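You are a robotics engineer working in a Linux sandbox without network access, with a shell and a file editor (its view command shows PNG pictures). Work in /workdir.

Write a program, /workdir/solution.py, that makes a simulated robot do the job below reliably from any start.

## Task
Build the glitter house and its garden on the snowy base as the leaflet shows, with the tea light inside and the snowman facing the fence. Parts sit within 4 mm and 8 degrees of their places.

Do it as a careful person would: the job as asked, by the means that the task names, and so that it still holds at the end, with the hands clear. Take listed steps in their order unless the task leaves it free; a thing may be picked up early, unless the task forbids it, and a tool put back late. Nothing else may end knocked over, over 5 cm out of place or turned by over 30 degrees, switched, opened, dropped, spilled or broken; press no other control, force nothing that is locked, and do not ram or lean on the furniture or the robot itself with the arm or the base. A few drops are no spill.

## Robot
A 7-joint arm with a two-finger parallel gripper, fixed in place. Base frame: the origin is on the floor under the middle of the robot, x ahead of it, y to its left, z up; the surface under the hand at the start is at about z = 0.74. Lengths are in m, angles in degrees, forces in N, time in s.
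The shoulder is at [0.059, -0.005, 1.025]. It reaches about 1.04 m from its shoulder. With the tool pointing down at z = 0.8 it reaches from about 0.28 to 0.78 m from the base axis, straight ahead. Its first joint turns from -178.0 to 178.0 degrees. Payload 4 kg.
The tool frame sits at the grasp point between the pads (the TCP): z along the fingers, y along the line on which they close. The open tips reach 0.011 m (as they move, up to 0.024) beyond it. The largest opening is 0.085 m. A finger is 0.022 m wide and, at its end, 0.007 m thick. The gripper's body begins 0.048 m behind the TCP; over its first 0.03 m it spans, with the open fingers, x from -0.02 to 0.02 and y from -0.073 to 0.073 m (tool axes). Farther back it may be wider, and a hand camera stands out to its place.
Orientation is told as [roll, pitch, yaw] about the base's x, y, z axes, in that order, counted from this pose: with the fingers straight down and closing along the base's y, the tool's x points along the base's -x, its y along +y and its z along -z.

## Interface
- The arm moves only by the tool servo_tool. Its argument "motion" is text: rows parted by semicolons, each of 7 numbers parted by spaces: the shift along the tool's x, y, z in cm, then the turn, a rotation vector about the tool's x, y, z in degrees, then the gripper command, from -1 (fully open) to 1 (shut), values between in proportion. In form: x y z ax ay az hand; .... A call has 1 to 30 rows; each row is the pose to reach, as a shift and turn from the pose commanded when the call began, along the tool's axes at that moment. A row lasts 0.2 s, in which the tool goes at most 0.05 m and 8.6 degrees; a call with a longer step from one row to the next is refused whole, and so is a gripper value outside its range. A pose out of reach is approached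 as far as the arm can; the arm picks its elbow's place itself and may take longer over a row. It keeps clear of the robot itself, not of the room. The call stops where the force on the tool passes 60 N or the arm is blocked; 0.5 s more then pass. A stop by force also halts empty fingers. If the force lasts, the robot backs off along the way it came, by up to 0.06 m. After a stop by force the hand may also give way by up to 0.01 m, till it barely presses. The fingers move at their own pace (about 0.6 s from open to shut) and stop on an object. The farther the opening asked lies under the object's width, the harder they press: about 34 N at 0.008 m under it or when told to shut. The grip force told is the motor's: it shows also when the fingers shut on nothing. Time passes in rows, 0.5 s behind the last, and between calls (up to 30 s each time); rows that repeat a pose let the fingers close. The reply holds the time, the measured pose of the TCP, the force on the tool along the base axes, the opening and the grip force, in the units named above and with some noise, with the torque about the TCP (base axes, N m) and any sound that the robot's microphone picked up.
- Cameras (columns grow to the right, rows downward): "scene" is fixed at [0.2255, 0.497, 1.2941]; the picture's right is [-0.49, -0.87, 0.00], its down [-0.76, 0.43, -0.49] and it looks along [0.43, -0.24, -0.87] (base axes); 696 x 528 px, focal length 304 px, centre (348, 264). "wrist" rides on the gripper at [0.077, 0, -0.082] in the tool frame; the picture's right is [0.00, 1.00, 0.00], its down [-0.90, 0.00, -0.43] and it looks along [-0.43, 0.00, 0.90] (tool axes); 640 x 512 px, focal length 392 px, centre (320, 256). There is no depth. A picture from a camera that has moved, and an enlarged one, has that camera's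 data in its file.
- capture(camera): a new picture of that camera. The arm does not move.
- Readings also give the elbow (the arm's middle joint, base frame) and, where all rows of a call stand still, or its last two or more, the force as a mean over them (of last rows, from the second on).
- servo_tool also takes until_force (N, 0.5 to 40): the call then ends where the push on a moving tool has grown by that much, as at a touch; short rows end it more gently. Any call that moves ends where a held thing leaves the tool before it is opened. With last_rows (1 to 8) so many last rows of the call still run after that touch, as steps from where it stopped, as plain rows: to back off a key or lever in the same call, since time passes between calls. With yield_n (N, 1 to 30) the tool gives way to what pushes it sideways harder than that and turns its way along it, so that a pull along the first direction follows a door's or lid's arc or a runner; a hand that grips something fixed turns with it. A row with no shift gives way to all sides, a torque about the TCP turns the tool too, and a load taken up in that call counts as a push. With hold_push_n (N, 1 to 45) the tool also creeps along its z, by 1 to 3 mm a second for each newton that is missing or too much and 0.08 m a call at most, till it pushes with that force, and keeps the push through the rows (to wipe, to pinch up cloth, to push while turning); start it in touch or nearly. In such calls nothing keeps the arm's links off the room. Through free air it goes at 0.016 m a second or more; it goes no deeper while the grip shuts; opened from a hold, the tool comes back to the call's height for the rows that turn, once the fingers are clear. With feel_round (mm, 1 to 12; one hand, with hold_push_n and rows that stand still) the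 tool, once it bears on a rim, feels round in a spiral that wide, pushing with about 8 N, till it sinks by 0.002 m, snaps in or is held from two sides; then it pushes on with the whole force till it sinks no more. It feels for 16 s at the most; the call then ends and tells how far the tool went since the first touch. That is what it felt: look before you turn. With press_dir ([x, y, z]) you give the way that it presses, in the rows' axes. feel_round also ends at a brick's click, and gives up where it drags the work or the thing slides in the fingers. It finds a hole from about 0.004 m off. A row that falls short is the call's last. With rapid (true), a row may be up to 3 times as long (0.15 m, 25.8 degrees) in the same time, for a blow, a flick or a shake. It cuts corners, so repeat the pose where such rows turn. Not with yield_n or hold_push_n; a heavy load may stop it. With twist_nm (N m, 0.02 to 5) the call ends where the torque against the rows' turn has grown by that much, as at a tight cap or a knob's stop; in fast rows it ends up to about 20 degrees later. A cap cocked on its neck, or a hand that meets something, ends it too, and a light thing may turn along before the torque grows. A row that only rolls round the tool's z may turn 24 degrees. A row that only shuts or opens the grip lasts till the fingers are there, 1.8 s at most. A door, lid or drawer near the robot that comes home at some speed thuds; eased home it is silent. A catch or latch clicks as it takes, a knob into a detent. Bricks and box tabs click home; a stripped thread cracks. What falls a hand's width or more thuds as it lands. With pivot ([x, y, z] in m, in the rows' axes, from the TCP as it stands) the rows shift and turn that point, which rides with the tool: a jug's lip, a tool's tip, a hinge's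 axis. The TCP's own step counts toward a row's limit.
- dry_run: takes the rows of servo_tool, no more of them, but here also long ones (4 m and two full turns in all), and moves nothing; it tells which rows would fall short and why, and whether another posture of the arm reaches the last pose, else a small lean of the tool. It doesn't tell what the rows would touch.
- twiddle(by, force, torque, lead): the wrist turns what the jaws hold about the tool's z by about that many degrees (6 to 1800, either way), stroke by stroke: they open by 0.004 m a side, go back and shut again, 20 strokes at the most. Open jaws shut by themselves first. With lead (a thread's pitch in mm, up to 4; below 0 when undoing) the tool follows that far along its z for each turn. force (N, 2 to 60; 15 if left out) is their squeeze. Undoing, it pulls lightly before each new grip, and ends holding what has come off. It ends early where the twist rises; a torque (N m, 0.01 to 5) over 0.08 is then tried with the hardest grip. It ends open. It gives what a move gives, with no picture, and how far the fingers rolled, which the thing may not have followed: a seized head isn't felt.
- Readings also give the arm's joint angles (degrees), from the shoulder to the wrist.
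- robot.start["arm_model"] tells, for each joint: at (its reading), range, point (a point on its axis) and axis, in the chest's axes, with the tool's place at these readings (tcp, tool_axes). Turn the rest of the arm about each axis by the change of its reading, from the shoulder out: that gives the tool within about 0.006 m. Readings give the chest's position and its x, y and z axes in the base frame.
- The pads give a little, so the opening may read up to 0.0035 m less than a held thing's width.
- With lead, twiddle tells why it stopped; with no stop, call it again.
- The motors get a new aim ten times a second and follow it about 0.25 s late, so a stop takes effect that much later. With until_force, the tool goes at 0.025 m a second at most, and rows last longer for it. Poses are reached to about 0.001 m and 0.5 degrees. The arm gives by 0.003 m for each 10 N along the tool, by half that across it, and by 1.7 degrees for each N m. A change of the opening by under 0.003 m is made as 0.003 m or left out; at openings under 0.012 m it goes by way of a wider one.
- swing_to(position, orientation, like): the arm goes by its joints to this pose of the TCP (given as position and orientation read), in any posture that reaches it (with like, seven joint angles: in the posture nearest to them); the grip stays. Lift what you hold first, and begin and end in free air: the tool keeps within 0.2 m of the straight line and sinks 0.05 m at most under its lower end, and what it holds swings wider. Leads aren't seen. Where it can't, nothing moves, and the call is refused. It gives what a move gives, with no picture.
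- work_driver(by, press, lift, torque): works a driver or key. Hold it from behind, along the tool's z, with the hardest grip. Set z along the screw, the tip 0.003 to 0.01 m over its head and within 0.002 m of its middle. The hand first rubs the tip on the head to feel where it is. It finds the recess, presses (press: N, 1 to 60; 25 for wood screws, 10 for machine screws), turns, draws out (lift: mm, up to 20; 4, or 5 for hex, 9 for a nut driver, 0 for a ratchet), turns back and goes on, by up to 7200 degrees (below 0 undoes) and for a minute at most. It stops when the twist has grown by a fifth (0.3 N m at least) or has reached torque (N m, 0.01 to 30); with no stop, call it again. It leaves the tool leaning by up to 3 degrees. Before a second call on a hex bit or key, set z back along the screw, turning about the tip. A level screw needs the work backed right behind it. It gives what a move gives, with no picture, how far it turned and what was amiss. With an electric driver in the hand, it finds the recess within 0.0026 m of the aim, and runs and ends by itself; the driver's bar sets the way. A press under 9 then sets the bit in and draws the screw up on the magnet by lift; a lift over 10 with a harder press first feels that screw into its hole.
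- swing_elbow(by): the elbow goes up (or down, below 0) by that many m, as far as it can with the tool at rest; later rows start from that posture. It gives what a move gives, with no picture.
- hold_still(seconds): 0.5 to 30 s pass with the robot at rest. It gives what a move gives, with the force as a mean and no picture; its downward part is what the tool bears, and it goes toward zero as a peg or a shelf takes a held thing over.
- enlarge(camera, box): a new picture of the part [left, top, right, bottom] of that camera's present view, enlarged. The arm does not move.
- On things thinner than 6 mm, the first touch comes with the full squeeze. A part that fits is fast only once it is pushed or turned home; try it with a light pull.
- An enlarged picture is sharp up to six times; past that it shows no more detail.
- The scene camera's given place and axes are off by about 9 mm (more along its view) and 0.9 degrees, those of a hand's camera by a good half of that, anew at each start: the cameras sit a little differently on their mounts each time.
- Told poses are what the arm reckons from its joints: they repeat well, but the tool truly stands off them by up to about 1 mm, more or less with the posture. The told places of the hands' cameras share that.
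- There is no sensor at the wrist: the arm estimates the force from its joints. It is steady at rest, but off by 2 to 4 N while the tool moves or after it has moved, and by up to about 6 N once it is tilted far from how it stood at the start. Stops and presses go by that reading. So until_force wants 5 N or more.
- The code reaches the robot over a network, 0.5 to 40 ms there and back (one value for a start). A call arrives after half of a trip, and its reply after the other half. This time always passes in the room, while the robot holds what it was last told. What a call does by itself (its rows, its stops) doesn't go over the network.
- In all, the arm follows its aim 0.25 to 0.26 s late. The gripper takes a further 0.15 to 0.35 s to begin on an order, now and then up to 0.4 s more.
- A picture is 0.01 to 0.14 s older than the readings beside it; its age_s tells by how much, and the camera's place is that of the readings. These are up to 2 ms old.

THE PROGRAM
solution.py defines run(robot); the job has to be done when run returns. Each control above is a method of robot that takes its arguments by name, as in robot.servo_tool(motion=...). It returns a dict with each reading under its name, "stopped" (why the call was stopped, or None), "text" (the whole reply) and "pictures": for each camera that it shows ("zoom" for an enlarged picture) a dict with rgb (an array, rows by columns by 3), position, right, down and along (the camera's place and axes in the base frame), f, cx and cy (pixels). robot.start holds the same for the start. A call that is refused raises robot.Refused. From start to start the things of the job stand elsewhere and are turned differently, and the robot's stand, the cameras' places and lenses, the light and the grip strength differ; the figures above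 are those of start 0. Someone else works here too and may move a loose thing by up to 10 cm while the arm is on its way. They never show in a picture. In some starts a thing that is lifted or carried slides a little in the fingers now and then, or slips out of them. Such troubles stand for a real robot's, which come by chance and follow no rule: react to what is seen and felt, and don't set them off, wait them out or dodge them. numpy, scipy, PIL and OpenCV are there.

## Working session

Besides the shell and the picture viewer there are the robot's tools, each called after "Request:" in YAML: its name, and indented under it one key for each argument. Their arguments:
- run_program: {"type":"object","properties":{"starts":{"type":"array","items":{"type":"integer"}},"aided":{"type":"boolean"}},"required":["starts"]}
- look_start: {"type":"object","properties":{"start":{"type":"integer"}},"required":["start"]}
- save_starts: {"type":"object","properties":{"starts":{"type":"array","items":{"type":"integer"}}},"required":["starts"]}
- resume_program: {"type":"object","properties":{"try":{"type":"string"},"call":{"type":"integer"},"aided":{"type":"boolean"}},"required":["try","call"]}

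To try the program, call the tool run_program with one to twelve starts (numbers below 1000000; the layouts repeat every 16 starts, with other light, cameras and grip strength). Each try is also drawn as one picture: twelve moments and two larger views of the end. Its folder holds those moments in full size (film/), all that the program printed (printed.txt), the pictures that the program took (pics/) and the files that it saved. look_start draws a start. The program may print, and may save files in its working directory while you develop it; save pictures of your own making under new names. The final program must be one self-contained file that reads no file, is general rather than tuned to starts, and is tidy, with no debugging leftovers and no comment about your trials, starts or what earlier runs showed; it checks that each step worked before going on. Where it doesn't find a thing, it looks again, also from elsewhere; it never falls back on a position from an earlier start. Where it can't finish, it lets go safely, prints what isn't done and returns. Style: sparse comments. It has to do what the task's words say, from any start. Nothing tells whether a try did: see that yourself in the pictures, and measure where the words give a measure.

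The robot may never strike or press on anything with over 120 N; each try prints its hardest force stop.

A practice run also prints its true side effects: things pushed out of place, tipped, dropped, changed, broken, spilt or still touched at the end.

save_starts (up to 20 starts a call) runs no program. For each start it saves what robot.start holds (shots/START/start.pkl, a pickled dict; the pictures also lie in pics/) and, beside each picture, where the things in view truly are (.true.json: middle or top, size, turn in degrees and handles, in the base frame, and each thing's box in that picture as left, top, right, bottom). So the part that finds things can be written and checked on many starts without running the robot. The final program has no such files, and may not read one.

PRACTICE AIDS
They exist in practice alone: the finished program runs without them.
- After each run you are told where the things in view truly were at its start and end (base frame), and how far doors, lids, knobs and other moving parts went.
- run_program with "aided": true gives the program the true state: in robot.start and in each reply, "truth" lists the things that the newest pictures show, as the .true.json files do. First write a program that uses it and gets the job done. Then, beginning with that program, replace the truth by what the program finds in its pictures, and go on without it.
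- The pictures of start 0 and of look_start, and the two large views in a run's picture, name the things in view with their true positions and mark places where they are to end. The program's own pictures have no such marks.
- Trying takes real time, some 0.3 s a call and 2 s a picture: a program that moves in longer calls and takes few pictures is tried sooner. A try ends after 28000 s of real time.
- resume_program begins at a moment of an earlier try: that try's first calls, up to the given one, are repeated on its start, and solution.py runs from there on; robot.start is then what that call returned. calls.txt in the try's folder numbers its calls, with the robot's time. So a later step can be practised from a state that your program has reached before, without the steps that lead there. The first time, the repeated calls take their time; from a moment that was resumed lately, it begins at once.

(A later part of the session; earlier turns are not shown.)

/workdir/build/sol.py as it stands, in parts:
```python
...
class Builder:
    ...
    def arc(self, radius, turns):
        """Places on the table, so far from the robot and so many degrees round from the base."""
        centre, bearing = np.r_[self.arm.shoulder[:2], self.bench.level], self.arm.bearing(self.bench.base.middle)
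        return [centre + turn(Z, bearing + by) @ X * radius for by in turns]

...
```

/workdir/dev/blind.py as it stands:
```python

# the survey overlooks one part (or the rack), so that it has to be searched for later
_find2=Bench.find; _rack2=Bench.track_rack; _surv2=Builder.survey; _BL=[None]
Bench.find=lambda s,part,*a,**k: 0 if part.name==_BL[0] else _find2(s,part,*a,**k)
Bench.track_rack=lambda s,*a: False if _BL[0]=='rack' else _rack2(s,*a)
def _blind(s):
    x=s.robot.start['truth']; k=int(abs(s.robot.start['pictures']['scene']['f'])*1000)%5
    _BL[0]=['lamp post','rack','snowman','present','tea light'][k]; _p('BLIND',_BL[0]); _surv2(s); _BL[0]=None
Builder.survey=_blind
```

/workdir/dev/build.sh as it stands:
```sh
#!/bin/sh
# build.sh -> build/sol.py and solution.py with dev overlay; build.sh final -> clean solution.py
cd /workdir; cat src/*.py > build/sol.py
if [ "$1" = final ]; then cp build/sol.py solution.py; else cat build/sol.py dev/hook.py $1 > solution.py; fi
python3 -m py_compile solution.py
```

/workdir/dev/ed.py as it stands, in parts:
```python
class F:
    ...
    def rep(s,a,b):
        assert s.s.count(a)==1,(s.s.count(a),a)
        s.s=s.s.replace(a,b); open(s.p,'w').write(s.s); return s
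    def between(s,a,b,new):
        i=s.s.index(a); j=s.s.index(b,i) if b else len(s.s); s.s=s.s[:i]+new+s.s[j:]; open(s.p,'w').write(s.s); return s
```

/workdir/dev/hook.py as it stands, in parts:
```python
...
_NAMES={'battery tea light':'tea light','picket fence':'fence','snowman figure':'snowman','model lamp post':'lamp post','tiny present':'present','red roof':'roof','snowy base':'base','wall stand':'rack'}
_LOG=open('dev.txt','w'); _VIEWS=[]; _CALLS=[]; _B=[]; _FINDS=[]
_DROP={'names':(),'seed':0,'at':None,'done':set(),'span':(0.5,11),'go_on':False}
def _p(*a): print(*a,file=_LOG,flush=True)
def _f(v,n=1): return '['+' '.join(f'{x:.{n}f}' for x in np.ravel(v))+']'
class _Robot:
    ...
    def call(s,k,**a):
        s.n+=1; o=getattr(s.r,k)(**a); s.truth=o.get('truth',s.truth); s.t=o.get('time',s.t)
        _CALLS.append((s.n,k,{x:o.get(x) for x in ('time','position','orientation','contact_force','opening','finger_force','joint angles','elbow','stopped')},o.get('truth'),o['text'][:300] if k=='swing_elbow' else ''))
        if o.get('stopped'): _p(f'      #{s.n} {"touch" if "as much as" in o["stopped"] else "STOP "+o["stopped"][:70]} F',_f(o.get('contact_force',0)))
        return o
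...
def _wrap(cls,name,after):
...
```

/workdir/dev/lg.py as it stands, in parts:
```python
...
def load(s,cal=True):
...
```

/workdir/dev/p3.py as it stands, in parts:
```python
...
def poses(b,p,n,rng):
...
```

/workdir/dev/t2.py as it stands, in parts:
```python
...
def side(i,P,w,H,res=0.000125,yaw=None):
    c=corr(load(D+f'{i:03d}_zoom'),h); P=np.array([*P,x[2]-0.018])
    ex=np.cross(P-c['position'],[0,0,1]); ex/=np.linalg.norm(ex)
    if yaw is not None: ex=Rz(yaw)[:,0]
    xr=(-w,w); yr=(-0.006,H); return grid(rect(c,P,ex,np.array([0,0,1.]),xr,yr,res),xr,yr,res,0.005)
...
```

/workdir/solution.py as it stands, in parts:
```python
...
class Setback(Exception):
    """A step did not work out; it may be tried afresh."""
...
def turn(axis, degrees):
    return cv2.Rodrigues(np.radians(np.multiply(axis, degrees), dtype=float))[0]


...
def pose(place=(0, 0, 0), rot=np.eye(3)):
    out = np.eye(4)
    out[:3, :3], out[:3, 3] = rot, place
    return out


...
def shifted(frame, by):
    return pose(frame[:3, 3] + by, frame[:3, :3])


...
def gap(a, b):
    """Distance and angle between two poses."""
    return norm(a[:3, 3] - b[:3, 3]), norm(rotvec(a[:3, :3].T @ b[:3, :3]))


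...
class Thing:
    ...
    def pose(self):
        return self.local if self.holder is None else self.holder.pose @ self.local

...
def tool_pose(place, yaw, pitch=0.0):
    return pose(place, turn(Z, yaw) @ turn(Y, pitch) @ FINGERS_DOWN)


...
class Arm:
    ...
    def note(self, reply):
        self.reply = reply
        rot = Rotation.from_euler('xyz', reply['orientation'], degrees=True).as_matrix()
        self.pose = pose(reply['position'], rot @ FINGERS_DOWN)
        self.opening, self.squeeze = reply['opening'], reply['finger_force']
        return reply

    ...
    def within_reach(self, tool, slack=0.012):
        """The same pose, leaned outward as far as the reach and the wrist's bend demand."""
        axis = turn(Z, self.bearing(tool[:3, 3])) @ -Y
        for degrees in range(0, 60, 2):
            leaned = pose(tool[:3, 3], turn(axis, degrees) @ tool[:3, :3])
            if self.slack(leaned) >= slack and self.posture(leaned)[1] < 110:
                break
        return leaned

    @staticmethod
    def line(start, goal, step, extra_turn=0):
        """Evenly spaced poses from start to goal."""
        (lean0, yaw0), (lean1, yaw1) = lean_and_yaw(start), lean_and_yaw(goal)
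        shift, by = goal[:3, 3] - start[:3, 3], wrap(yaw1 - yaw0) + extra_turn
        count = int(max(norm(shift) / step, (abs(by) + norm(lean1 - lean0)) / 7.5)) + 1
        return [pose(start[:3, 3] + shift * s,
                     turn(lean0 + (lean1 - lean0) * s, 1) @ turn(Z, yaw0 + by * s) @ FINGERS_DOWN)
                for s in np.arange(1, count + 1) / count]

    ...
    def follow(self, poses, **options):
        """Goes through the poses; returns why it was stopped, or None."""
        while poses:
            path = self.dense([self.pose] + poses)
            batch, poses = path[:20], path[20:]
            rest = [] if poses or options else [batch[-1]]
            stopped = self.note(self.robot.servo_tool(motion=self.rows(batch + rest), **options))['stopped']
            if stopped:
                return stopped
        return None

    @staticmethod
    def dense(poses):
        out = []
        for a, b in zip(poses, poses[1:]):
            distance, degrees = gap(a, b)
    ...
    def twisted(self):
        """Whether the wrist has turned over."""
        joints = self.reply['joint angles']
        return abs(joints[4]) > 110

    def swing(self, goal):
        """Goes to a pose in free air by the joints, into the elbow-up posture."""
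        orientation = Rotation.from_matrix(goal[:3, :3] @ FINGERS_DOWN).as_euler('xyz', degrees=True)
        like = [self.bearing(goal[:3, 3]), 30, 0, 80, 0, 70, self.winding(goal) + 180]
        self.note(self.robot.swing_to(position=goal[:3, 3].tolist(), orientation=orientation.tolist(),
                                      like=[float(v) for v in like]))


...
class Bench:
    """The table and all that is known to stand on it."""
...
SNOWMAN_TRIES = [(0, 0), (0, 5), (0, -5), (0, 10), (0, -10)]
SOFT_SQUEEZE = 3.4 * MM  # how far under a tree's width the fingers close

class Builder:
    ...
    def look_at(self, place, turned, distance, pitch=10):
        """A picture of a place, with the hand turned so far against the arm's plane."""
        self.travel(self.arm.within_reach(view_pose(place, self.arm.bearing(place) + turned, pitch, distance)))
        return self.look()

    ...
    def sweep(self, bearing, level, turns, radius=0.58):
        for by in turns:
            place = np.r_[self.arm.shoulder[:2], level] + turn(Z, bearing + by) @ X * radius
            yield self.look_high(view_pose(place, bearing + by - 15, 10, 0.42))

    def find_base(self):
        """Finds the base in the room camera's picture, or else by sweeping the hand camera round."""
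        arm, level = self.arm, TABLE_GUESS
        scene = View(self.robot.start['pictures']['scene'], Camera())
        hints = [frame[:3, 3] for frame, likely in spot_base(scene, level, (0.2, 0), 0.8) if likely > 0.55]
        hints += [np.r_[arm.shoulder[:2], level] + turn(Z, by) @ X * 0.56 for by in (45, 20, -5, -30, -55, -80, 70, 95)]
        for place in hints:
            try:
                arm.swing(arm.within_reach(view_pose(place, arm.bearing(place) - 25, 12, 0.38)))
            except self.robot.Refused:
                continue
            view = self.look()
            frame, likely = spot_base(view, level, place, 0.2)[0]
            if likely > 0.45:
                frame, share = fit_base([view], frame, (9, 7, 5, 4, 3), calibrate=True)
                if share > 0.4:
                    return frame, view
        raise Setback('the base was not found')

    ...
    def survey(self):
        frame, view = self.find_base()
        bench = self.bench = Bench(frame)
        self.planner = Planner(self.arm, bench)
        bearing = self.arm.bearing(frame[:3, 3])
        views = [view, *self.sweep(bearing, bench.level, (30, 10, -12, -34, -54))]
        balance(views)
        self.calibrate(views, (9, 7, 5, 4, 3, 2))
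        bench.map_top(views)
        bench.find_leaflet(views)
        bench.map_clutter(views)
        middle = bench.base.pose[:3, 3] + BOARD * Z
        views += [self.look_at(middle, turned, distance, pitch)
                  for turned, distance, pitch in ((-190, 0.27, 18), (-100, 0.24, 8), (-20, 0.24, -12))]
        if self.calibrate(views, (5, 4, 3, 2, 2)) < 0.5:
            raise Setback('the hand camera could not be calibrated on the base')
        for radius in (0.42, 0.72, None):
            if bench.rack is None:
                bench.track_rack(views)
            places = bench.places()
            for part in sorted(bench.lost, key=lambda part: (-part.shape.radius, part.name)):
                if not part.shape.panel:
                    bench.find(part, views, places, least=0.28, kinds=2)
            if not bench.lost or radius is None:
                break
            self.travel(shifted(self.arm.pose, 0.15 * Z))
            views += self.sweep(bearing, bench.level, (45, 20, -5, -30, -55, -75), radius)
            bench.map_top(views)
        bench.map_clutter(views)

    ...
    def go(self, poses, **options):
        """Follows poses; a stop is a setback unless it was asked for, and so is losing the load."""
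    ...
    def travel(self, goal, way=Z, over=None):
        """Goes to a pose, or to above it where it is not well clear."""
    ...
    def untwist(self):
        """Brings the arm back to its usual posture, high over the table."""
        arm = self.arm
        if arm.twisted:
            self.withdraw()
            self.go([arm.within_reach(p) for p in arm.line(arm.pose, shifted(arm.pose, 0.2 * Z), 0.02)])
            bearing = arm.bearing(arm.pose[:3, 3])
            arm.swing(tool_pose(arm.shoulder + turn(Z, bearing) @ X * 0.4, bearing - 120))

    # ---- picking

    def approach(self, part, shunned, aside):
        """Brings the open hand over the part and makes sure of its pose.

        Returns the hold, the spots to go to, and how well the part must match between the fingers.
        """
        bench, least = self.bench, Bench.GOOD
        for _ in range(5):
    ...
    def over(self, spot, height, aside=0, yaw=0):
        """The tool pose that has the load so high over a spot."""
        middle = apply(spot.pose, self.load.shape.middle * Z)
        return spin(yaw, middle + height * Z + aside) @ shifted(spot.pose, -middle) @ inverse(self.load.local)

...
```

```bash
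cd /workdir/dev && cat > j.py <<'E'
import sys,pickle,glob,numpy as np
C=pickle.load(open(sorted(glob.glob(f"/workdir/runs/{sys.argv[1]}*/calls.pkl"),key=len)[0],'rb'))
for n,k,r,T,txt in C:
    if int(sys.argv[2])<=n<=int(sys.argv[3]) and k!='capture':
        print(n,k[:5],r['time'],(np.array(r['position'])*1000).round().astype(int).tolist(),np.round(r['orientation']).astype(int).tolist(),np.round(r['joint angles']).astype(int).tolist(),(r['stopped'] or '')[:80])
E
python3 j.py 029_start253 15 50; echo; python3 j.py 029_start253 352 380; echo; python3 j.py 029_start256 15 50; echo;  python3 j.py 029_start256 330 360; grep -h BLIND ../runs/029*/dev.txt; sed -n 215,240p ../src/d_match.py
```

```text
16 servo 28.2 [414, 428, 894] [0, 8, -50] [35, 42, -20, 77, 6, 61, 77] 
18 servo 32.5 [372, 396, 884] [0, -12, 30] [34, 33, -32, 100, 34, 44, 127] 
20 servo 51.3 [98, 592, 1004] [2, -6, 66] [66, 43, -44, 62, 31, 80, 141] 
21 servo 53.8 [-8, 667, 1050] [5, -5, 80] [87, 55, -44, 24, 34, 99, 156] 
23 servo 58.4 [280, 634, 1051] [4, -5, 55] [62, 55, -40, 23, 31, 99, 157] 
25 servo 63.1 [527, 481, 1049] [5, -5, 30] [37, 54, -37, 25, 28, 98, 157] 
27 servo 67.8 [686, 238, 1050] [4, -5, 5] [13, 54, -35, 24, 27, 99, 158] 
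29 servo 72.4 [729, -49, 1050] [4, -5, -20] [-12, 54, -32, 24, 24, 98, 158] 
31 servo 76.5 [671, -274, 1050] [5, -6, -40] [-32, 53, -31, 26, 23, 97, 158] 
33 servo 81.3 [414, -23, 1050] [-4, -3, 7] [-51, 10, -60, 100, 14, 72, 175] 
34 servo 85.8 [130, 258, 1050] [-4, 7, 59] [-52, -4, -121, 104, -1, 82, 170] 
35 servo 88.9 [60, 327, 1050] [-2, 9, 72] [-81, -10, -164, 95, -3, 84, 170] 
36 servo 90.2 [75, 329, 1050] [-1, 9, 70] [-86, -11, -166, 95, -3, 84, 170] 
37 servo 91.8 [119, 318, 1050] [-1, 9, 62] [-83, -10, -153, 96, -5, 84, 174] 
38 servo 93.7 [170, 286, 1051] [-1, 8, 52] [-80, -9, -138, 99, -6, 83, 175] 
39 servo 94.3 [169, 286, 1050] [-1, 8, 52] [-80, -9, -138, 99, -6, 83, 175] 
40 servo 99.2 [393, 21, 1049] [1, 9, -10] [-167, -11, -162, 95, -5, 84, 176] 
41 servo 100.9 [429, -20, 1050] [0, 10, -20] [-172, -17, -157, 87, -8, 87, 175] 
43 servo 102.6 [420, -64, 1049] [0, 10, -28] [-175, -17, -152, 88, -8, 87, 176] 
44 servo 109.0 [500, 150, 851] [-1, -1, -152] [-130, -47, -122, 97, -45, 64, 50] 
45 servo 111.3 [518, 196, 798] [0, 0, -180] [-126, -57, -119, 93, -55, 65, 22] 
46 swing 113.4 [519, 195, 799] [0, 0, -180] [-147, -44, -159, 94, -20, 46, -4] 
48 servo 114.2 [518, 196, 799] [0, 0, -180] [-147, -44, -159, 94, -20, 46, -4] 
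49 servo 115.7 [517, 196, 774] [0, 0, -180] [-142, -48, -151, 95, -30, 45, 5] 

353 servo 633.4 [436, 380, 867] [0, 0, 168] [-121, -43, -152, 82, -22, 61, -38] 
355 servo 634.7 [436, 380, 867] [0, 0, 168] [-121, -43, -152, 82, -22, 61, -38] 
356 servo 639.4 [169, 542, 979] [1, -2, 114] [-84, -40, -137, 68, -29, 81, -122] 
357 servo 642.1 [11, 636, 1043] [3, -2, 84] [-77, -52, -130, 32, -42, 103, -175] 
358 servo 646.1 [236, 616, 1048] [3, -2, 59] [-95, -63, -78, 29, -90, 118, -176] 
359 servo 650.1 [478, 484, 1050] [3, -2, 34] [-119, -63, -78, 30, -89, 118, -176] 
360 servo 654.2 [643, 263, 1050] [3, -2, 9] [-144, -63, -78, 30, -89, 117, -175] 
361 servo 658.2 [699, -8, 1050] [4, -2, -16] [-169, -63, -78, 30, -90, 118, -175] 
362 servo 660.5 [680, -108, 1049] [3, -2, -26] [-175, -63, -77, 35, -87, 118, -172] 
363 swing 661.8 [680, -108, 1049] [3, -2, -26] [-175, -58, -94, 35, -71, 112, -173] 
364 servo 666.5 [394, 108, 1050] [-3, 0, 20] [-106, -48, -68, 97, -42, 98, -124] 
365 servo 672.1 [207, 252, 1050] [-4, 5, 49] [-53, -13, -100, 102, -8, 81, -175] 
366 servo 672.8 [207, 251, 1049] [-4, 5, 49] [-53, -13, -100, 102, -8, 81, -175] 
367 servo 674.1 [207, 251, 1049] [-4, 5, 49] [-53, -13, -100, 102, -8, 81, -175] 
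368 servo 675.3 [207, 251, 1050] [-4, 5, 49] [-53, -13, -100, 102, -8, 81, -175] 
369 servo 676.7 [225, 242, 1049] [-3, 5, 45] [-58, -14, -99, 102, -10, 81, -173] 
370 servo 678.8 [278, 181, 1049] [-2, 4, 31] [-69, -11, -94, 104, -9, 80, -173] 
371 servo 679.5 [278, 182, 1049] [-2, 4, 31] [-69, -11, -94, 104, -9, 80, -173] 
372 servo 680.9 [290, 155, 1050] [-1, 4, 25] [-70, -11, -90, 105, -9, 80, -172] 
373 servo 681.6 [290, 155, 1050] [-1, 4, 25] [-70, -11, -90, 105, -9, 80, -172] 
374 servo 682.6 [290, 155, 1050] [-1, 4, 25] [-70, -11, -90, 105, -9, 80, -172] 
375 servo 685.0 [291, 155, 1110] [-1, 4, 25] [-63, -12, -80, 95, -9, 91, -172] 

16 servo 30.1 [489, 463, 895] [0, 8, -53] [36, 52, -17, 56, 6, 72, 78] 
18 servo 34.3 [444, 432, 884] [0, -12, 26] [34, 41, -28, 85, 31, 51, 133] 
20 servo 54.2 [154, 596, 998] [2, -6, 61] [63, 44, -40, 60, 29, 79, 144] 
21 servo 56.9 [28, 670, 1051] [5, -5, 77] [84, 55, -41, 23, 32, 99, 157] 
23 servo 61.6 [313, 622, 1050] [4, -5, 52] [60, 55, -37, 22, 29, 100, 158] 
25 servo 66.3 [551, 455, 1051] [5, -5, 26] [35, 54, -34, 25, 25, 98, 157] 
27 servo 71.0 [699, 206, 1051] [4, -6, 2] [11, 54, -30, 24, 23, 98, 159] 
29 servo 75.7 [726, -84, 1051] [4, -5, -23] [-14, 54, -30, 23, 22, 99, 159] 
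31 servo 79.7 [657, -306, 1049] [4, -5, -43] [-34, 54, -27, 24, 20, 98, 160] 
33 servo 84.6 [415, -41, 1049] [-4, -3, 4] [-53, 10, -58, 100, 14, 72, 175] 
34 servo 89.1 [143, 252, 1051] [-4, 7, 56] [-50, -4, -117, 104, -1, 82, 170] 
35 servo 92.2 [70, 334, 1051] [-2, 9, 70] [-84, -11, -164, 94, -3, 84, 170] 
36 servo 93.4 [70, 334, 1051] [-1, 9, 70] [-83, -11, -164, 94, -3, 84, 170] stopped in row 3: the arm was blocked (arm near the robot's body); the commanded
37 servo 95.8 [172, 303, 1051] [-1, 9, 53] [-92, -11, -151, 96, -6, 84, 174] stopped in row 9: the arm was blocked (arm near the robot's body); the commanded
38 servo 100.7 [411, 119, 1051] [0, 10, 2] [-148, -18, -155, 87, -8, 87, 176] 
40 servo 104.1 [430, -40, 1050] [0, 10, -23] [-174, -18, -156, 87, -8, 87, 176] 
42 servo 105.6 [421, -65, 1051] [0, 10, -28] [-176, -17, -153, 88, -8, 87, 175] 
43 servo 111.8 [332, 237, 889] [-3, -1, -126] [-110, -27, -132, 114, -28, 54, 47] 
44 servo 114.9 [281, 405, 799] [0, 0, 180] [-89, -50, -127, 101, -48, 55, -17] 
45 swing 117.0 [281, 405, 799] [0, 0, 180] [-112, -39, -166, 102, -14, 40, -46] 
47 servo 118.1 [281, 405, 799] [0, 0, 180] [-112, -39, -166, 102, -14, 40, -46] 
48 servo 121.5 [298, 396, 935] [0, 10, 152] [-92, -32, -141, 92, -11, 61, -77] 
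49 swing 123.2 [298, 396, 936] [0, 10, 152] [-108, -28, -166, 93, 4, 60, -90] 

330 servo 586.6 [510, 419, 789] [0, 0, -72] [-126, -58, -151, 66, -28, 63, 84] 
331 servo 588.5 [509, 419, 846] [0, 0, -72] [-126, -54, -150, 63, -26, 69, 83] 
333 servo 592.0 [513, 420, 867] [0, 0, -132] [-122, -56, -137, 60, -36, 76, 28] 
334 swing 593.5 [513, 420, 867] [0, 0, -132] [-130, -52, -158, 61, -18, 70, 18] 
336 servo 594.8 [513, 420, 867] [0, 0, -132] [-130, -52, -158, 61, -18, 70, 18] 
337 servo 600.1 [212, 564, 981] [0, -2, 134] [-87, -47, -128, 59, -38, 88, -96] 
338 servo 603.1 [38, 645, 1046] [3, -2, 80] [-79, -57, -111, 26, -60, 109, -175] 
339 servo 606.9 [267, 606, 1049] [3, -2, 56] [-97, -63, -79, 29, -90, 118, -176] 
340 servo 610.9 [502, 463, 1049] [4, -2, 31] [-122, -63, -78, 30, -90, 117, -175] 
341 servo 615.0 [656, 231, 1051] [3, -2, 6] [-147, -63, -79, 29, -89, 118, -176] 
342 servo 619.1 [699, -51, 1048] [4, -2, -20] [-173, -63, -77, 30, -91, 118, -175] 
343 servo 620.8 [687, -99, 1049] [4, -2, -24] [-175, -61, -87, 33, -80, 114, -173] 
344 swing 621.7 [687, -99, 1049] [4, -2, -24] [-175, -60, -90, 33, -76, 113, -174] 
345 servo 626.4 [407, 115, 1050] [-3, 0, 19] [-108, -49, -69, 95, -44, 99, -125] 
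346 servo 632.2 [210, 266, 1052] [-4, 6, 50] [-64, -13, -111, 99, -8, 82, -176] 
347 servo 632.9 [211, 266, 1052] [-3, 6, 49] [-64, -13, -111, 99, -8, 82, -176] 
348 servo 634.1 [211, 266, 1052] [-3, 6, 49] [-64, -13, -111, 99, -8, 82, -176] 
349 servo 635.4 [211, 266, 1052] [-3, 6, 49] [-64, -13, -111, 99, -8, 82, -176] 
350 servo 636.6 [218, 260, 1052] [-3, 5, 48] [-65, -12, -110, 100, -8, 82, -176] 
351 servo 639.0 [300, 158, 1051] [-1, 5, 24] [-79, -11, -97, 103, -10, 81, -172] 
352 servo 639.7 [300, 158, 1051] [-1, 5, 24] [-79, -11, -97, 103, -10, 81, -172] 
353 servo 640.9 [300, 158, 1051] [-1, 5, 24] [-79, -11, -97, 103, -10, 81, -172] stopped in row 3: the arm was blocked (arm near the robot's body); the commanded
354 servo 642.0 [300, 158, 1051] [-1, 5, 24] [-79, -11, -97, 103, -10, 81, -172] 
355 servo 644.4 [300, 158, 1111] [-1, 5, 24] [-72, -12, -88, 93, -10, 92, -172] 
BLIND lamp post
BLIND lamp post
BLIND lamp post
BLIND lamp post
BLIND lamp post
BLIND lamp post
            for some, image in zip(chosen, images):
                some = some[:len(some) // thin + 1]
                facing = np.maximum(-rays @ shape.normals[some].T, 0)
                pixels = view.project(places[near, None] + apply(attitude, shape.skin[some])) / 2 + 0.5
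                total[near] += thin * (facing[:, None] @ sample(image, pixels))[:, 0]
        return total[:, 0] / (total[:, 1] + 12 + (shape.radius / 0.03) ** 3)

    count = np.clip(len(places) // 3, 1500, 3_000_000 // len(attitudes))
    places = places[np.argsort(-nearby[:, 0] / (nearby[:, 1] + 0.3))[:count]]
    rough = np.max([scores(attitude, places, 3) for attitude in attitudes[::3]], axis=0)
    rots, found = np.array(attitudes)[:, :3, :3], []
    while len(found) < peaks * turns and rough.max() > -np.inf:
        distance = norm(places - places[rough.argmax()])
        rough[distance < np.clip(0.6 * shape.radius, 0.015, 0.03)] = -np.inf
        close = places[np.argsort(distance)[:45]]
        table = np.array([scores(attitude, close) for attitude in attitudes])
        for _ in range(turns):
            k, at = np.unravel_index(table.argmax(), table.shape)
            found.append((table[k, at], shifted(attitudes[k], close[at])))
            table[(rots * rots[k]).sum((1, 2)) > 1 + 2 * np.cos(np.radians(35))] = -np.inf
    return [frame for score, frame in sorted(found, key=lambda pair: -pair[0])[:peaks * turns // 2] if score > 0]


def resting(shape, rests):
    """A shape on a level top in all turns of these rests, with its middle over the origin."""
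    folds = shape.folds if rests is UPRIGHT else 1
```

```bash
cd /workdir/dev && diff <(cat src_e/g_job.py) ../src/g_job.py | head -150; cat ed.py
```

```text
24c24
<     def look_high(self, tool):
---
>     def look_high(self, place):
25a26
>         tool = view_pose(place, self.arm.bearing(place) - 15, 10, 0.42)
37,40c38,48
<     def sweep(self, bearing, level, turns, radius=0.58):
<         for by in turns:
<             place = np.r_[self.arm.shoulder[:2], level] + turn(Z, bearing + by) @ X * radius
<             yield self.look_high(view_pose(place, bearing + by - 15, 10, 0.42))
---
>     def arc(self, radius, turns):
>         """Places on the table, so far from the robot and so many degrees round from the base."""
>         centre, bearing = np.r_[self.arm.shoulder[:2], self.bench.level], self.arm.bearing(self.bench.base.middle)
>         return [centre + turn(Z, bearing + by) @ X * radius for by in turns]
> 
>     def sweep(self, radius):
>         views = []
>         for place in self.arc(radius, (45, 20, -5, -30, -55, -75)):
>             with suppress(Setback):
>                 views.append(self.look_at(place, -15, 0.42))
>         return views
71,72c79
<         bearing = self.arm.bearing(frame[:3, 3])
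<         views = [view, *self.sweep(bearing, bench.level, (30, 10, -12, -34, -54))]
---
>         views = [view] + [self.look_high(place) for place in self.arc(0.58, (30, 10, -12, -34, -54))]
83c90
<         for radius in (0.42, 0.72, None):
---
>         for radius in (0.72, 0.42, None):
92,93c99
<             self.travel(shifted(self.arm.pose, 0.15 * Z))
<             views += self.sweep(bearing, bench.level, (45, 20, -5, -30, -55, -75), radius)
---
>             views += self.sweep(radius)
124,133c130,133
<     def search(self, part):
<         """Looks for a part that is not where it was, first close by, then all over the table.
< 
<         Returns how well it matches. Its neighbours are looked for too, if they have been knocked aside.
<         """
<         bench, arm = self.bench, self.arm
<         around = np.r_[(bench.base if part.local is None else part).middle[:2], bench.level]
<         self.withdraw()
<         arm.asked = WIDEST
<         for everywhere in (False, True):
---
>     def sightings(self, part):
>         """Looks closely at each place where a part may be: first near where it was, then all over the table."""
>         bench = self.bench
>         for around in [None] if part.local is None else [np.r_[part.middle[:2], bench.level], None]:
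135,137c135,136
<             if everywhere:
<                 self.travel(shifted(arm.pose, 0.1 * Z))
<                 views = list(self.sweep(arm.bearing(bench.base.middle), bench.level, (35, 15, -5, -25, -45, -65)))
---
>             if around is None:
>                 views = self.sweep(0.7) + self.sweep(0.45)
142c141
<             places = bench.places(step=5 * MM) if everywhere else bench.places(around, 0.16)
---
>             places = bench.places(step=5 * MM) if around is None else bench.places(around, 0.16)
148,151c147
<                 likely = bench.find(part, close, bench.places(place, 0.035), least=0.25)
<                 if likely:
<                     bench.track_parts(close + views)
<                     return likely
---
>                 yield bench.find(part, close, bench.places(place, 0.035), least=0.25), close + views
154c150,168
<         raise Setback('it was not found')
---
> 
>     def search(self, part):
>         """Finds a part that is not where it was, and any that it has knocked aside; returns how well it matches."""
>         bench, best, unseen = self.bench, (0, None, None), part.local is None
>         self.withdraw()
>         self.arm.asked = WIDEST
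>         for likely, views in self.sightings(part):
>             if likely > best[0]:
>                 best = likely, part.pose, views
>             if likely > 0.52:
>                 break
>         likely, frame, views = best
>         if frame is None:
>             raise Setback('it was not found')
>         bench.enter(part, frame)
>         bench.track_parts(views)
>         if unseen:
>             bench.map_clutter(views)
>         return likely
254a269
>                     bench.lost.add(part)
548c563
<     except builder.failures as failure:
---
>     except Exception as failure:
class F:
    def __init__(s,n): import glob; s.p=glob.glob(f'/workdir/src/{n}_*.py')[0]; s.s=open(s.p).read()
    def rep(s,a,b):
        assert s.s.count(a)==1,(s.s.count(a),a)
        s.s=s.s.replace(a,b); open(s.p,'w').write(s.s); return s
    def between(s,a,b,new):
        i=s.s.index(a); j=s.s.index(b,i) if b else len(s.s); s.s=s.s[:i]+new+s.s[j:]; open(s.p,'w').write(s.s); return s
```

```bash
cd /workdir/dev && cat > j2.py <<'E'
import pickle,glob,numpy as np
rows=[]
for f in sorted(glob.glob('/workdir/runs/02*/calls.pkl')):
    C=pickle.load(open(f,'rb')); J=np.array([r['joint angles'] for n,k,r,T,t in C if r['joint angles'] is not None])
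    rows.append((J[:,1].min(),abs(J[:,2]).max(),abs(J[:,4]).max(),abs(J[:,6]).max(),len(C),f.split('/')[-2]))
print(len(rows))
for r in sorted(rows)[:14]: print(r)
print('max calls',sorted(r[4] for r in rows)[-5:])
print('j3',sorted(round(r[1]) for r in rows)[-12:])
E
python3 j2.py; grep -l "fell short" ../runs/02*/dev.txt ../runs/02*/printed.txt 2>/dev/null; sed -n 1,30p ../src/a_kit.py
```

```text
47
(np.float64(-75.4), np.float64(175.5), np.float64(60.4), np.float64(175.5), 441, '029_start259')
(np.float64(-74.2), np.float64(171.7), np.float64(89.6), np.float64(176.5), 451, '029_start255')
(np.float64(-73.4), np.float64(174.7), np.float64(89.7), np.float64(176.1), 375, '029_start253')
(np.float64(-71.5), np.float64(171.1), np.float64(90.8), np.float64(175.9), 355, '029_start256')
(np.float64(-65.0), np.float64(174.5), np.float64(90.4), np.float64(175.7), 435, '029_start254')
(np.float64(7.1), np.float64(62.2), np.float64(42.4), np.float64(167.0), 669, '025_start232')
(np.float64(9.3), np.float64(50.2), np.float64(36.7), np.float64(166.6), 362, '028_start248')
(np.float64(13.4), np.float64(54.9), np.float64(41.6), np.float64(162.8), 411, '020_start211')
(np.float64(13.6), np.float64(61.3), np.float64(58.7), np.float64(163.1), 653, '024_start227')
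(np.float64(14.0), np.float64(57.3), np.float64(43.5), np.float64(161.6), 409, '022_start237')
(np.float64(14.0), np.float64(58.1), np.float64(44.3), np.float64(161.4), 382, '028_start253')
(np.float64(14.2), np.float64(123.8), np.float64(174.8), np.float64(175.7), 1807, '021_start214')
(np.float64(14.3), np.float64(96.2), np.float64(173.2), np.float64(160.4), 1114, '023_start233')
(np.float64(14.6), np.float64(72.6), np.float64(174.3), np.float64(175.3), 1393, '023_start227')
max calls [1114, 1311, 1393, 1487, 1807]
j3 [77, 81, 94, 95, 96, 106, 124, 171, 172, 174, 175, 176]
../runs/021_start214/dev.txt
../runs/023_start227/dev.txt
../runs/024_start236/dev.txt
../runs/029_start261/dev.txt
../runs/021_start214/printed.txt
../runs/023_start227/printed.txt
../runs/024_start236/printed.txt
../runs/029_start261/printed.txt
"""Builds the glitter house and its garden on the snowy base, in the leaflet's order.

The hand camera is calibrated on the base. Parts are found by matching small solid models
to its pictures, gripped where the hand has room and reach, measured again in the fingers,
set into their sockets by feel, and checked. What has moved, tipped or dropped is looked
for again and stood up.
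"""
from collections import Counter, defaultdict
from contextlib import suppress
from functools import cache, cached_property

import cv2
import numpy as np
from scipy import ndimage
from scipy.spatial import ConvexHull
from scipy.spatial.transform import Rotation

MM = 0.001
X, Y, Z = np.eye(3)
UPRIGHT = [np.eye(3)]
TABLE_GUESS = 0.74
BOARD = 18 * MM  # height of the base and of the rack
DEPTH = 11 * MM  # of sockets and slots


class Setback(Exception):
    """A step did not work out; it may be tried afresh."""


# ---------------------------------------------------------------- poses
```

```bash
cd /workdir/dev && rm -rf src_f && cp -r ../src src_f && python3 - <<'E'
from ed import F
F('b').between('''        while poses:
''','''    @staticmethod
    def dense''','''        path = self.dense([self.pose] + poses)
        for first in range(0, len(path), 20):
            batch = self.dense([self.pose] + path[first:first + 20])
            if len(batch) > len(path[first:first + 20]) + 3:
                return 'the arm fell short of its way'
            rest = [] if options or first + 20 < len(path) else [batch[-1]]
            stopped = self.note(self.robot.servo_tool(motion=self.rows(batch + rest), **options))['stopped']
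            if stopped:
                return stopped
        return None

''').rep('''        """Whether the wrist has turned over."""
        joints = self.reply['joint angles']
        return abs(joints[4]) > 110''','''        """Whether the shoulder or the wrist has turned over."""
        joints = self.reply['joint angles']
        return joints[1] < 0 or abs(joints[4]) > 110''')
g=F('g')
g.between('    def sweep(self, radius):','    def find_base','''    def sweep(self, far):
        """Pictures along the far side of the table, or back along its near side."""
        places, turned = (self.arc(0.66, SWEEP), -100) if far else (self.arc(0.52, SWEEP[::-1]), -260)
        views = []
        for place in places:
            with suppress(Setback):
                self.untwist()
                views.append(self.look_at(place, turned, 0.4))
        if not views:
            raise Setback('the table could not be looked over')
        return views

''')
g.rep("for radius in (0.72, 0.42, None):","for far in (True, False, None):").rep("if not bench.lost or radius is None:","if not bench.lost or far is None:").rep("views += self.sweep(radius)","views += self.sweep(far)")
g.rep("self.sweep(0.7) + self.sweep(0.45)","self.sweep(far=True) + self.sweep(far=False)")
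g.rep("SOFT_SQUEEZE = 3.4","SWEEP = (40, 15, -10, -35, -60)  # degrees round the robot, from the base\nSOFT_SQUEEZE = 3.4")
g.between("            self.go([arm.within_reach(p) for p in arm.line(arm.pose, shifted(arm.pose, 0.2 * Z), 0.02)])","    # ---- picking",'''            rise = max(self.bench.level + 0.25 - arm.pose[2, 3], 0)
            self.go([arm.within_reach(p) for p in arm.line(arm.pose, shifted(arm.pose, rise * Z), 0.02)])
            bearing = arm.bearing(arm.pose[:3, 3])
            with suppress(self.robot.Refused):
                arm.swing(tool_pose(arm.shoulder + turn(Z, bearing) @ X * 0.42, bearing - 120))

''')
s=open('hook.py').read()
s=s.replace("        s.n+=1; o=getattr","        if s.n>1500 or _time.time()-_T0>2400: raise SystemExit('dev limit')\n        s.n+=1; o=getattr").replace("_LOG=open(","_T0=_time.time(); _LOG=open(")
s+='''
_wrap(Arm,'follow',lambda s,o,t,poses,*a:(o and 'short' in o or not o and gap(s.pose,poses[-1])[0]>.008) and _p(f'   SHORT #{s.robot.n}',o,_f(s.reply['joint angles'],0)))
_wrap(Arm,'swing',lambda s,o,t,*a:s.robot.n>3 and _p(f'   swung #{s.robot.n}',_f(s.reply['joint angles'],0)))
'''
open('hook.py','w').write(s)
open('blind.py','w').write('''
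# the survey overlooks one part (or the rack), so that it has to be searched for later
_find2=Bench.find; _rack2=Bench.track_rack; _surv2=Builder.survey; _BL=[None]
Bench.find=lambda s,part,*a,**k: 0 if part.name==_BL[0] else _find2(s,part,*a,**k)
Bench.track_rack=lambda s,*a: False if _BL[0]=='rack' else _rack2(s,*a)
def _blind(s):
    k=int(s.robot.start['pictures']['wrist']['rgb'].astype(int).sum())%5
    _BL[0]=['lamp post','rack','snowman','present','tea light'][k]; _p('BLIND',_BL[0]); _surv2(s); _BL[0]=None
    if k%2==0:
        a=s.arm; s.travel(tool_pose(a.shoulder+turn(Z,40)@X*.42,-80)); q=a.reply['joint angles']
        try: a.note(s.robot.swing_to(position=a.reply['position'],orientation=a.reply['orientation'],like=[q[0]-180,-q[1],q[2]-180 if q[2]>0 else q[2]+180,*q[3:]])); _p('FLIPPED',_f(a.reply['joint angles'],0))
        except s.robot.Refused as e: _p('no flip',e)
Builder.survey=_blind
''')
E
cd .. && dev/build.sh dev/blind.py && grep -n "while \|dev limit" solution.py
```

```text
1048:    while len(found) < peaks * turns and rough.max() > -np.inf:
2082:        while self.undone():
2129:        if s.n>1500 or _time.time()-_T0>2400: raise SystemExit('dev limit')
2190:    while True:
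```

Request:
run_program:
  starts: [253,256,261,259,262,263]
  aided: true

```text
start 253: the program ran to its end; ended at 802 s after 445 calls; force stops 0; side effects: none; picture: runs/030_start253/film.png
truly, at the start (base frame, m): snowy base middle [0.418, 0.423, 0.749], turned -47.0 degrees; picket fence middle [0.158, 0.476, 0.765], turned -47.0 degrees; picket fence middle [0.192, 0.507, 0.765], turned -47.0 degrees; low wall middle [0.225, 0.539, 0.774], turned -47.0 degrees; low wall middle [0.259, 0.57, 0.774], turned -47.0 degrees; door gable middle [0.292, 0.602, 0.792], turned -47.0 degrees; window gable middle [0.326, 0.633, 0.792], turned -47.0 degrees; battery tea light middle [0.518, 0.196, 0.76], turned -73.0 degrees; green tree middle [0.54, 0.087, 0.785], turned 2.0 degrees; gold tree middle [0.325, 0.339, 0.777], turned -97.0 degrees; blue tree middle [0.606, 0.215, 0.77], turned 85.0 degrees; snowman figure middle [0.715, 0.257, 0.77], turned -67.0 degrees; model lamp post middle [0.774, 0.34, 0.775], turned 147.0 degrees; tiny present middle [0.502, 0.284, 0.754], turned 26.0 degrees; red roof middle [0.58, 0.328, 0.774], turned -47.0 degrees; white snowman panel middle [0.674, -0.004, 0.793], turned -45.0 degrees
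truly, at the end (base frame, m): snowy base middle [0.417, 0.422, 0.749], turned -46.0 degrees; picket fence middle [0.391, 0.366, 0.765], turned -46.0 degrees; picket fence middle [0.325, 0.435, 0.765], turned -46.0 degrees; low wall middle [0.399, 0.482, 0.774], turned -136.0 degrees; door gable middle [0.398, 0.439, 0.792], turned -46.0 degrees; green tree middle [0.491, 0.415, 0.791], turned 34.0 degrees; gold tree middle [0.484, 0.365, 0.783], turned -144.0 degrees; blue tree middle [0.387, 0.521, 0.776], turned 38.0 degrees; snowman figure middle [0.432, 0.381, 0.776], turned -48.0 degrees; model lamp post middle [0.345, 0.475, 0.781], turned 101.0 degrees; tiny present middle [0.441, 0.326, 0.76], turned 44.0 degrees; red roof middle [0.421, 0.461, 0.83], turned -47.0 degrees; glitter house leaflet middle [0.602, 0.588, 0.873], turned -47.0 degrees; wall stand middle [0.242, 0.553, 0.749], turned -47.0 degrees
fence: it slipped out of the fingers
The house and its garden are built.

start 256: the program ran to its end; ended at 723 s after 424 calls; force stops 0; side effects: none; picture: runs/030_start256/film.png
truly, at the start (base frame, m): snowy base middle [0.491, 0.458, 0.749], turned -41.0 degrees; picket fence middle [0.192, 0.49, 0.765], turned -43.0 degrees; picket fence middle [0.223, 0.524, 0.765], turned -43.0 degrees; low wall middle [0.255, 0.557, 0.774], turned -43.0 degrees; low wall middle [0.286, 0.591, 0.774], turned -43.0 degrees; door gable middle [0.318, 0.624, 0.792], turned -43.0 degrees; window gable middle [0.349, 0.658, 0.792], turned -43.0 degrees; battery tea light middle [0.281, 0.404, 0.76], turned -148.0 degrees; green tree middle [0.489, 0.164, 0.785], turned -125.0 degrees; gold tree middle [0.663, 0.22, 0.777],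 turned -135.0 degrees; blue tree middle [0.357, 0.43, 0.77], turned 43.0 degrees; snowman figure middle [0.645, 0.376, 0.77], turned 165.0 degrees; model lamp post middle [0.39, 0.242, 0.775], turned -78.0 degrees; tiny present middle [0.449, 0.295, 0.754], turned 55.0 degrees; red roof middle [0.693, 0.308, 0.774], turned -54.0 degrees; wall stand middle [0.271, 0.574, 0.749], turned -43.0 degrees
truly, at the end (base frame, m): snowy base middle [0.492, 0.458, 0.749], turned -41.0 degrees; picket fence middle [0.471, 0.399, 0.765], turned -41.0 degrees; picket fence middle [0.4, 0.461, 0.765], turned -41.0 degrees; door gable middle [0.472, 0.473, 0.792], turned -41.0 degrees; green tree middle [0.566, 0.458, 0.791], turned 74.0 degrees; gold tree middle [0.564, 0.406, 0.783], turned -176.0 degrees; blue tree middle [0.453, 0.552, 0.776], turned 2.0 degrees; snowman figure middle [0.511, 0.418, 0.776], turned -40.0 degrees; model lamp post middle [0.415, 0.503, 0.781], turned -119.0 degrees; tiny present middle [0.525, 0.364, 0.76], turned 49.0 degrees; red roof middle [0.492, 0.496, 0.83], turned -41.0 degrees; glitter house leaflet middle [0.632, 0.59, 0.873], turned -45.0 degrees; wall stand middle [0.272, 0.575, 0.749], turned -43.0 degrees
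The house and its garden are built.

start 261: the program ran to its end; ended at 734 s after 424 calls; force stops 0; side effects: none; picture: runs/030_start261/film.png
truly, at the start (base frame, m): snowy base middle [0.479, 0.466, 0.749], turned -44.0 degrees; picket fence middle [0.237, 0.511, 0.765], turned -49.0 degrees; picket fence middle [0.272, 0.541, 0.765], turned -49.0 degrees; low wall middle [0.306, 0.572, 0.774], turned -49.0 degrees; low wall middle [0.341, 0.602, 0.774], turned -49.0 degrees; door gable middle [0.375, 0.633, 0.792], turned -49.0 degrees; window gable middle [0.41, 0.663, 0.792], turned -49.0 degrees; battery tea light middle [0.541, 0.305, 0.76], turned 130.0 degrees; green tree middle [0.516, 0.24, 0.785], turned 63.0 degrees; gold tree middle [0.429, 0.309, 0.777], turned 31.0 degrees; blue tree middle [0.751, 0.279, 0.77], turned 170.0 degrees; snowman figure middle [0.337, 0.41, 0.77], turned 123.0 degrees; model lamp post middle [0.621, 0.274, 0.775], turned 98.0 degrees; tiny present middle [0.596, 0.088, 0.754], turned 55.0 degrees; red roof middle [0.681, 0.359, 0.774], turned 34.0 degrees; white snowman panel middle [0.71, 0.031, 0.793], turned -45.0 degrees
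truly, at the end (base frame, m): snowy base middle [0.479, 0.466, 0.749], turned -44.0 degrees; picket fence middle [0.455, 0.408, 0.765], turned -44.0 degrees; picket fence middle [0.387, 0.475, 0.765], turned -44.0 degrees; door gable middle [0.46, 0.482, 0.792], turned -44.0 degrees; green tree middle [0.553, 0.462, 0.791], turned 80.0 degrees; gold tree middle [0.548, 0.41, 0.783], turned -13.0 degrees; blue tree middle [0.445, 0.563, 0.776], turned -69.0 degrees; snowman figure middle [0.495, 0.425, 0.776], turned -46.0 degrees; model lamp post middle [0.405, 0.516, 0.781], turned 54.0 degrees; tiny present middle [0.506, 0.37, 0.76], turned 136.0 degrees; red roof middle [0.481, 0.504, 0.83], turned -44.0 degrees; glitter house leaflet middle [0.667, 0.625, 0.873], turned -45.0 degrees; wall stand middle [0.323, 0.586, 0.749], turned -48.0 degrees
The house and its garden are built.

start 259: the program ran to its end; ended at 760 s after 429 calls; force stops 0; side effects: none; picture: runs/030_start259/film.png
truly, at the start (base frame, m): snowy base middle [0.518, 0.397, 0.749], turned -43.0 degrees; picket fence middle [0.277, 0.4, 0.765], turned -39.0 degrees; picket fence middle [0.306, 0.436, 0.765], turned -39.0 degrees; low wall middle [0.336, 0.471, 0.774], turned -39.0 degrees; low wall middle [0.365, 0.507, 0.774], turned -39.0 degrees; door gable middle [0.394, 0.543, 0.792], turned -39.0 degrees; window gable middle [0.423, 0.578, 0.792], turned -39.0 degrees; battery tea light middle [0.351, 0.289, 0.76], turned -79.0 degrees; green tree middle [0.574, 0.088, 0.785], turned 111.0 degrees; gold tree middle [0.579, 0.005, 0.777], turned 110.0 degrees; blue tree middle [0.518, 0.188, 0.77], turned 165.0 degrees; snowman figure middle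 [0.516, 0.105, 0.77], turned 144.0 degrees; model lamp post middle [0.623, 0.052, 0.775], turned -88.0 degrees; tiny present middle [0.857, 0.268, 0.754], turned -133.0 degrees; red roof middle [0.66, 0.242, 0.774], turned -150.0 degrees; white snowman panel middle [0.71, -0.04, 0.793], turned -45.0 degrees
truly, at the end (base frame, m): snowy base middle [0.518, 0.397, 0.749], turned -43.0 degrees; picket fence middle [0.496, 0.339, 0.765], turned -43.0 degrees; picket fence middle [0.426, 0.403, 0.765], turned -42.0 degrees; door gable middle [0.499, 0.412, 0.792], turned -43.0 degrees; green tree middle [0.592, 0.394, 0.791], turned 143.0 degrees; gold tree middle [0.588, 0.343, 0.783], turned 67.0 degrees; blue tree middle [0.482, 0.493, 0.776], turned 128.0 degrees; snowman figure middle [0.535, 0.356, 0.776], turned -42.0 degrees; model lamp post middle [0.443, 0.444, 0.781], turned -130.0 degrees; tiny present middle [0.547, 0.301, 0.76], turned 137.0 degrees; red roof middle [0.52, 0.434, 0.83], turned -43.0 degrees; glitter house leaflet middle [0.681, 0.537, 0.873], turned -42.0 degrees; wall stand middle [0.35, 0.488, 0.749], turned -39.0 degrees
The house and its garden are built.

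start 262: the program ran to its end; ended at 919 s after 514 calls; force stops 0; side effects: none; picture: runs/030_start262/film.png
truly, at the start (base frame, m): snowy base middle [0.488, 0.464, 0.749], turned -31.0 degrees; picket fence middle [0.208, 0.558, 0.765], turned -40.0 degrees; picket fence middle [0.237, 0.593, 0.765], turned -40.0 degrees; low wall middle [0.267, 0.629, 0.774], turned -40.0 degrees; low wall middle [0.296, 0.664, 0.774], turned -40.0 degrees; door gable middle [0.326, 0.7, 0.792], turned -40.0 degrees; window gable middle [0.355, 0.735, 0.792], turned -40.0 degrees; battery tea light middle [0.481, 0.261, 0.76], turned -158.0 degrees; green tree middle [0.339, 0.378, 0.785], turned -80.0 degrees; gold tree middle [0.691, 0.236, 0.777], turned -91.0 degrees; blue tree middle [0.237, 0.45, 0.77], turned 47.0 degrees; snowman figure middle [0.586, 0.247, 0.77], turned 115.0 degrees; model lamp post middle [0.418, 0.323, 0.775], turned 32.0 degrees; tiny present middle [0.575, 0.317, 0.754], turned -148.0 degrees; red roof middle [0.684, 0.365, 0.774], turned -47.0 degrees
truly, at the end (base frame, m): snowy base middle [0.485, 0.465, 0.749], turned -30.0 degrees; picket fence middle [0.475, 0.404, 0.765], turned -30.0 degrees; picket fence middle [0.393, 0.451, 0.765], turned -30.0 degrees; low wall middle [0.451, 0.517, 0.774], turned -120.0 degrees; door gable middle [0.462, 0.476, 0.792], turned -31.0 degrees; green tree middle [0.557, 0.479, 0.791], turned 55.0 degrees; gold tree middle [0.565, 0.428, 0.783], turned 90.0 degrees; blue tree middle [0.428, 0.551, 0.776], turned 19.0 degrees; snowman figure middle [0.51, 0.43, 0.776], turned -31.0 degrees; model lamp post middle [0.4, 0.495, 0.781], turned 2.0 degrees; tiny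 present middle [0.534, 0.378, 0.76], turned 150.0 degrees; red roof middle [0.477, 0.502, 0.83], turned -30.0 degrees; glitter house leaflet middle [0.659, 0.615, 0.873], turned -47.0 degrees; wall stand middle [0.282, 0.647, 0.749], turned -40.0 degrees
low wall: it slipped out of the fingers
low wall: it slipped out of the fingers
The house and its garden are built.

start 263: the program ran to its end; ended at 929 s after 518 calls; force stops 0; side effects: none; picture: runs/030_start263/film.png
truly, at the start (base frame, m): snowy base middle [0.435, 0.452, 0.749], turned -30.0 degrees; picket fence middle [0.151, 0.533, 0.765], turned -58.0 degrees; picket fence middle [0.19, 0.558, 0.765], turned -58.0 degrees; low wall middle [0.229, 0.582, 0.774], turned -58.0 degrees; low wall middle [0.268, 0.606, 0.774], turned -58.0 degrees; door gable middle [0.307, 0.631, 0.792], turned -58.0 degrees; window gable middle [0.346, 0.655, 0.792], turned -58.0 degrees; battery tea light middle [0.363, 0.262, 0.76], turned -88.0 degrees; green tree middle [0.614, 0.378, 0.785], turned 36.0 degrees; gold tree middle [0.496, 0.154, 0.777], turned -83.0 degrees; blue tree middle [0.654, 0.311, 0.77], turned 34.0 degrees; snowman figure middle [0.53, 0.242, 0.77], turned -48.0 degrees; model lamp post middle [0.571, 0.111, 0.775], turned 8.0 degrees; tiny present middle [0.483, 0.272, 0.754], turned -14.0 degrees; red roof middle [0.744, 0.368, 0.774], turned 141.0 degrees; teal forest panel middle [0.686, 0.078, 0.793], turned -45.0 degrees
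truly, at the end (base frame, m): snowy base middle [0.435, 0.453, 0.749], turned -30.0 degrees; picket fence middle [0.426, 0.392, 0.765], turned -30.0 degrees; picket fence middle [0.344, 0.439, 0.765], turned -30.0 degrees; low wall middle [0.401, 0.506, 0.774], turned -120.0 degrees; door gable middle [0.412, 0.464, 0.792], turned -30.0 degrees; green tree middle [0.508, 0.467, 0.791], turned 52.0 degrees; gold tree middle [0.516, 0.416, 0.783], turned -112.0 degrees; blue tree middle [0.379, 0.539, 0.776], turned -21.0 degrees; snowman figure middle [0.461, 0.417, 0.776], turned -31.0 degrees; model lamp post middle [0.351, 0.483, 0.781], turned -172.0 degrees; tiny present middle [0.485, 0.367, 0.76], turned 60.0 degrees; red roof middle [0.428, 0.49, 0.83], turned 149.0 degrees; glitter house leaflet middle [0.586, 0.63, 0.873], turned -46.0 degrees; wall stand middle [0.25, 0.594, 0.749], turned -58.0 degrees
blue tree: it slipped out of the fingers
The house and its garden are built.
```

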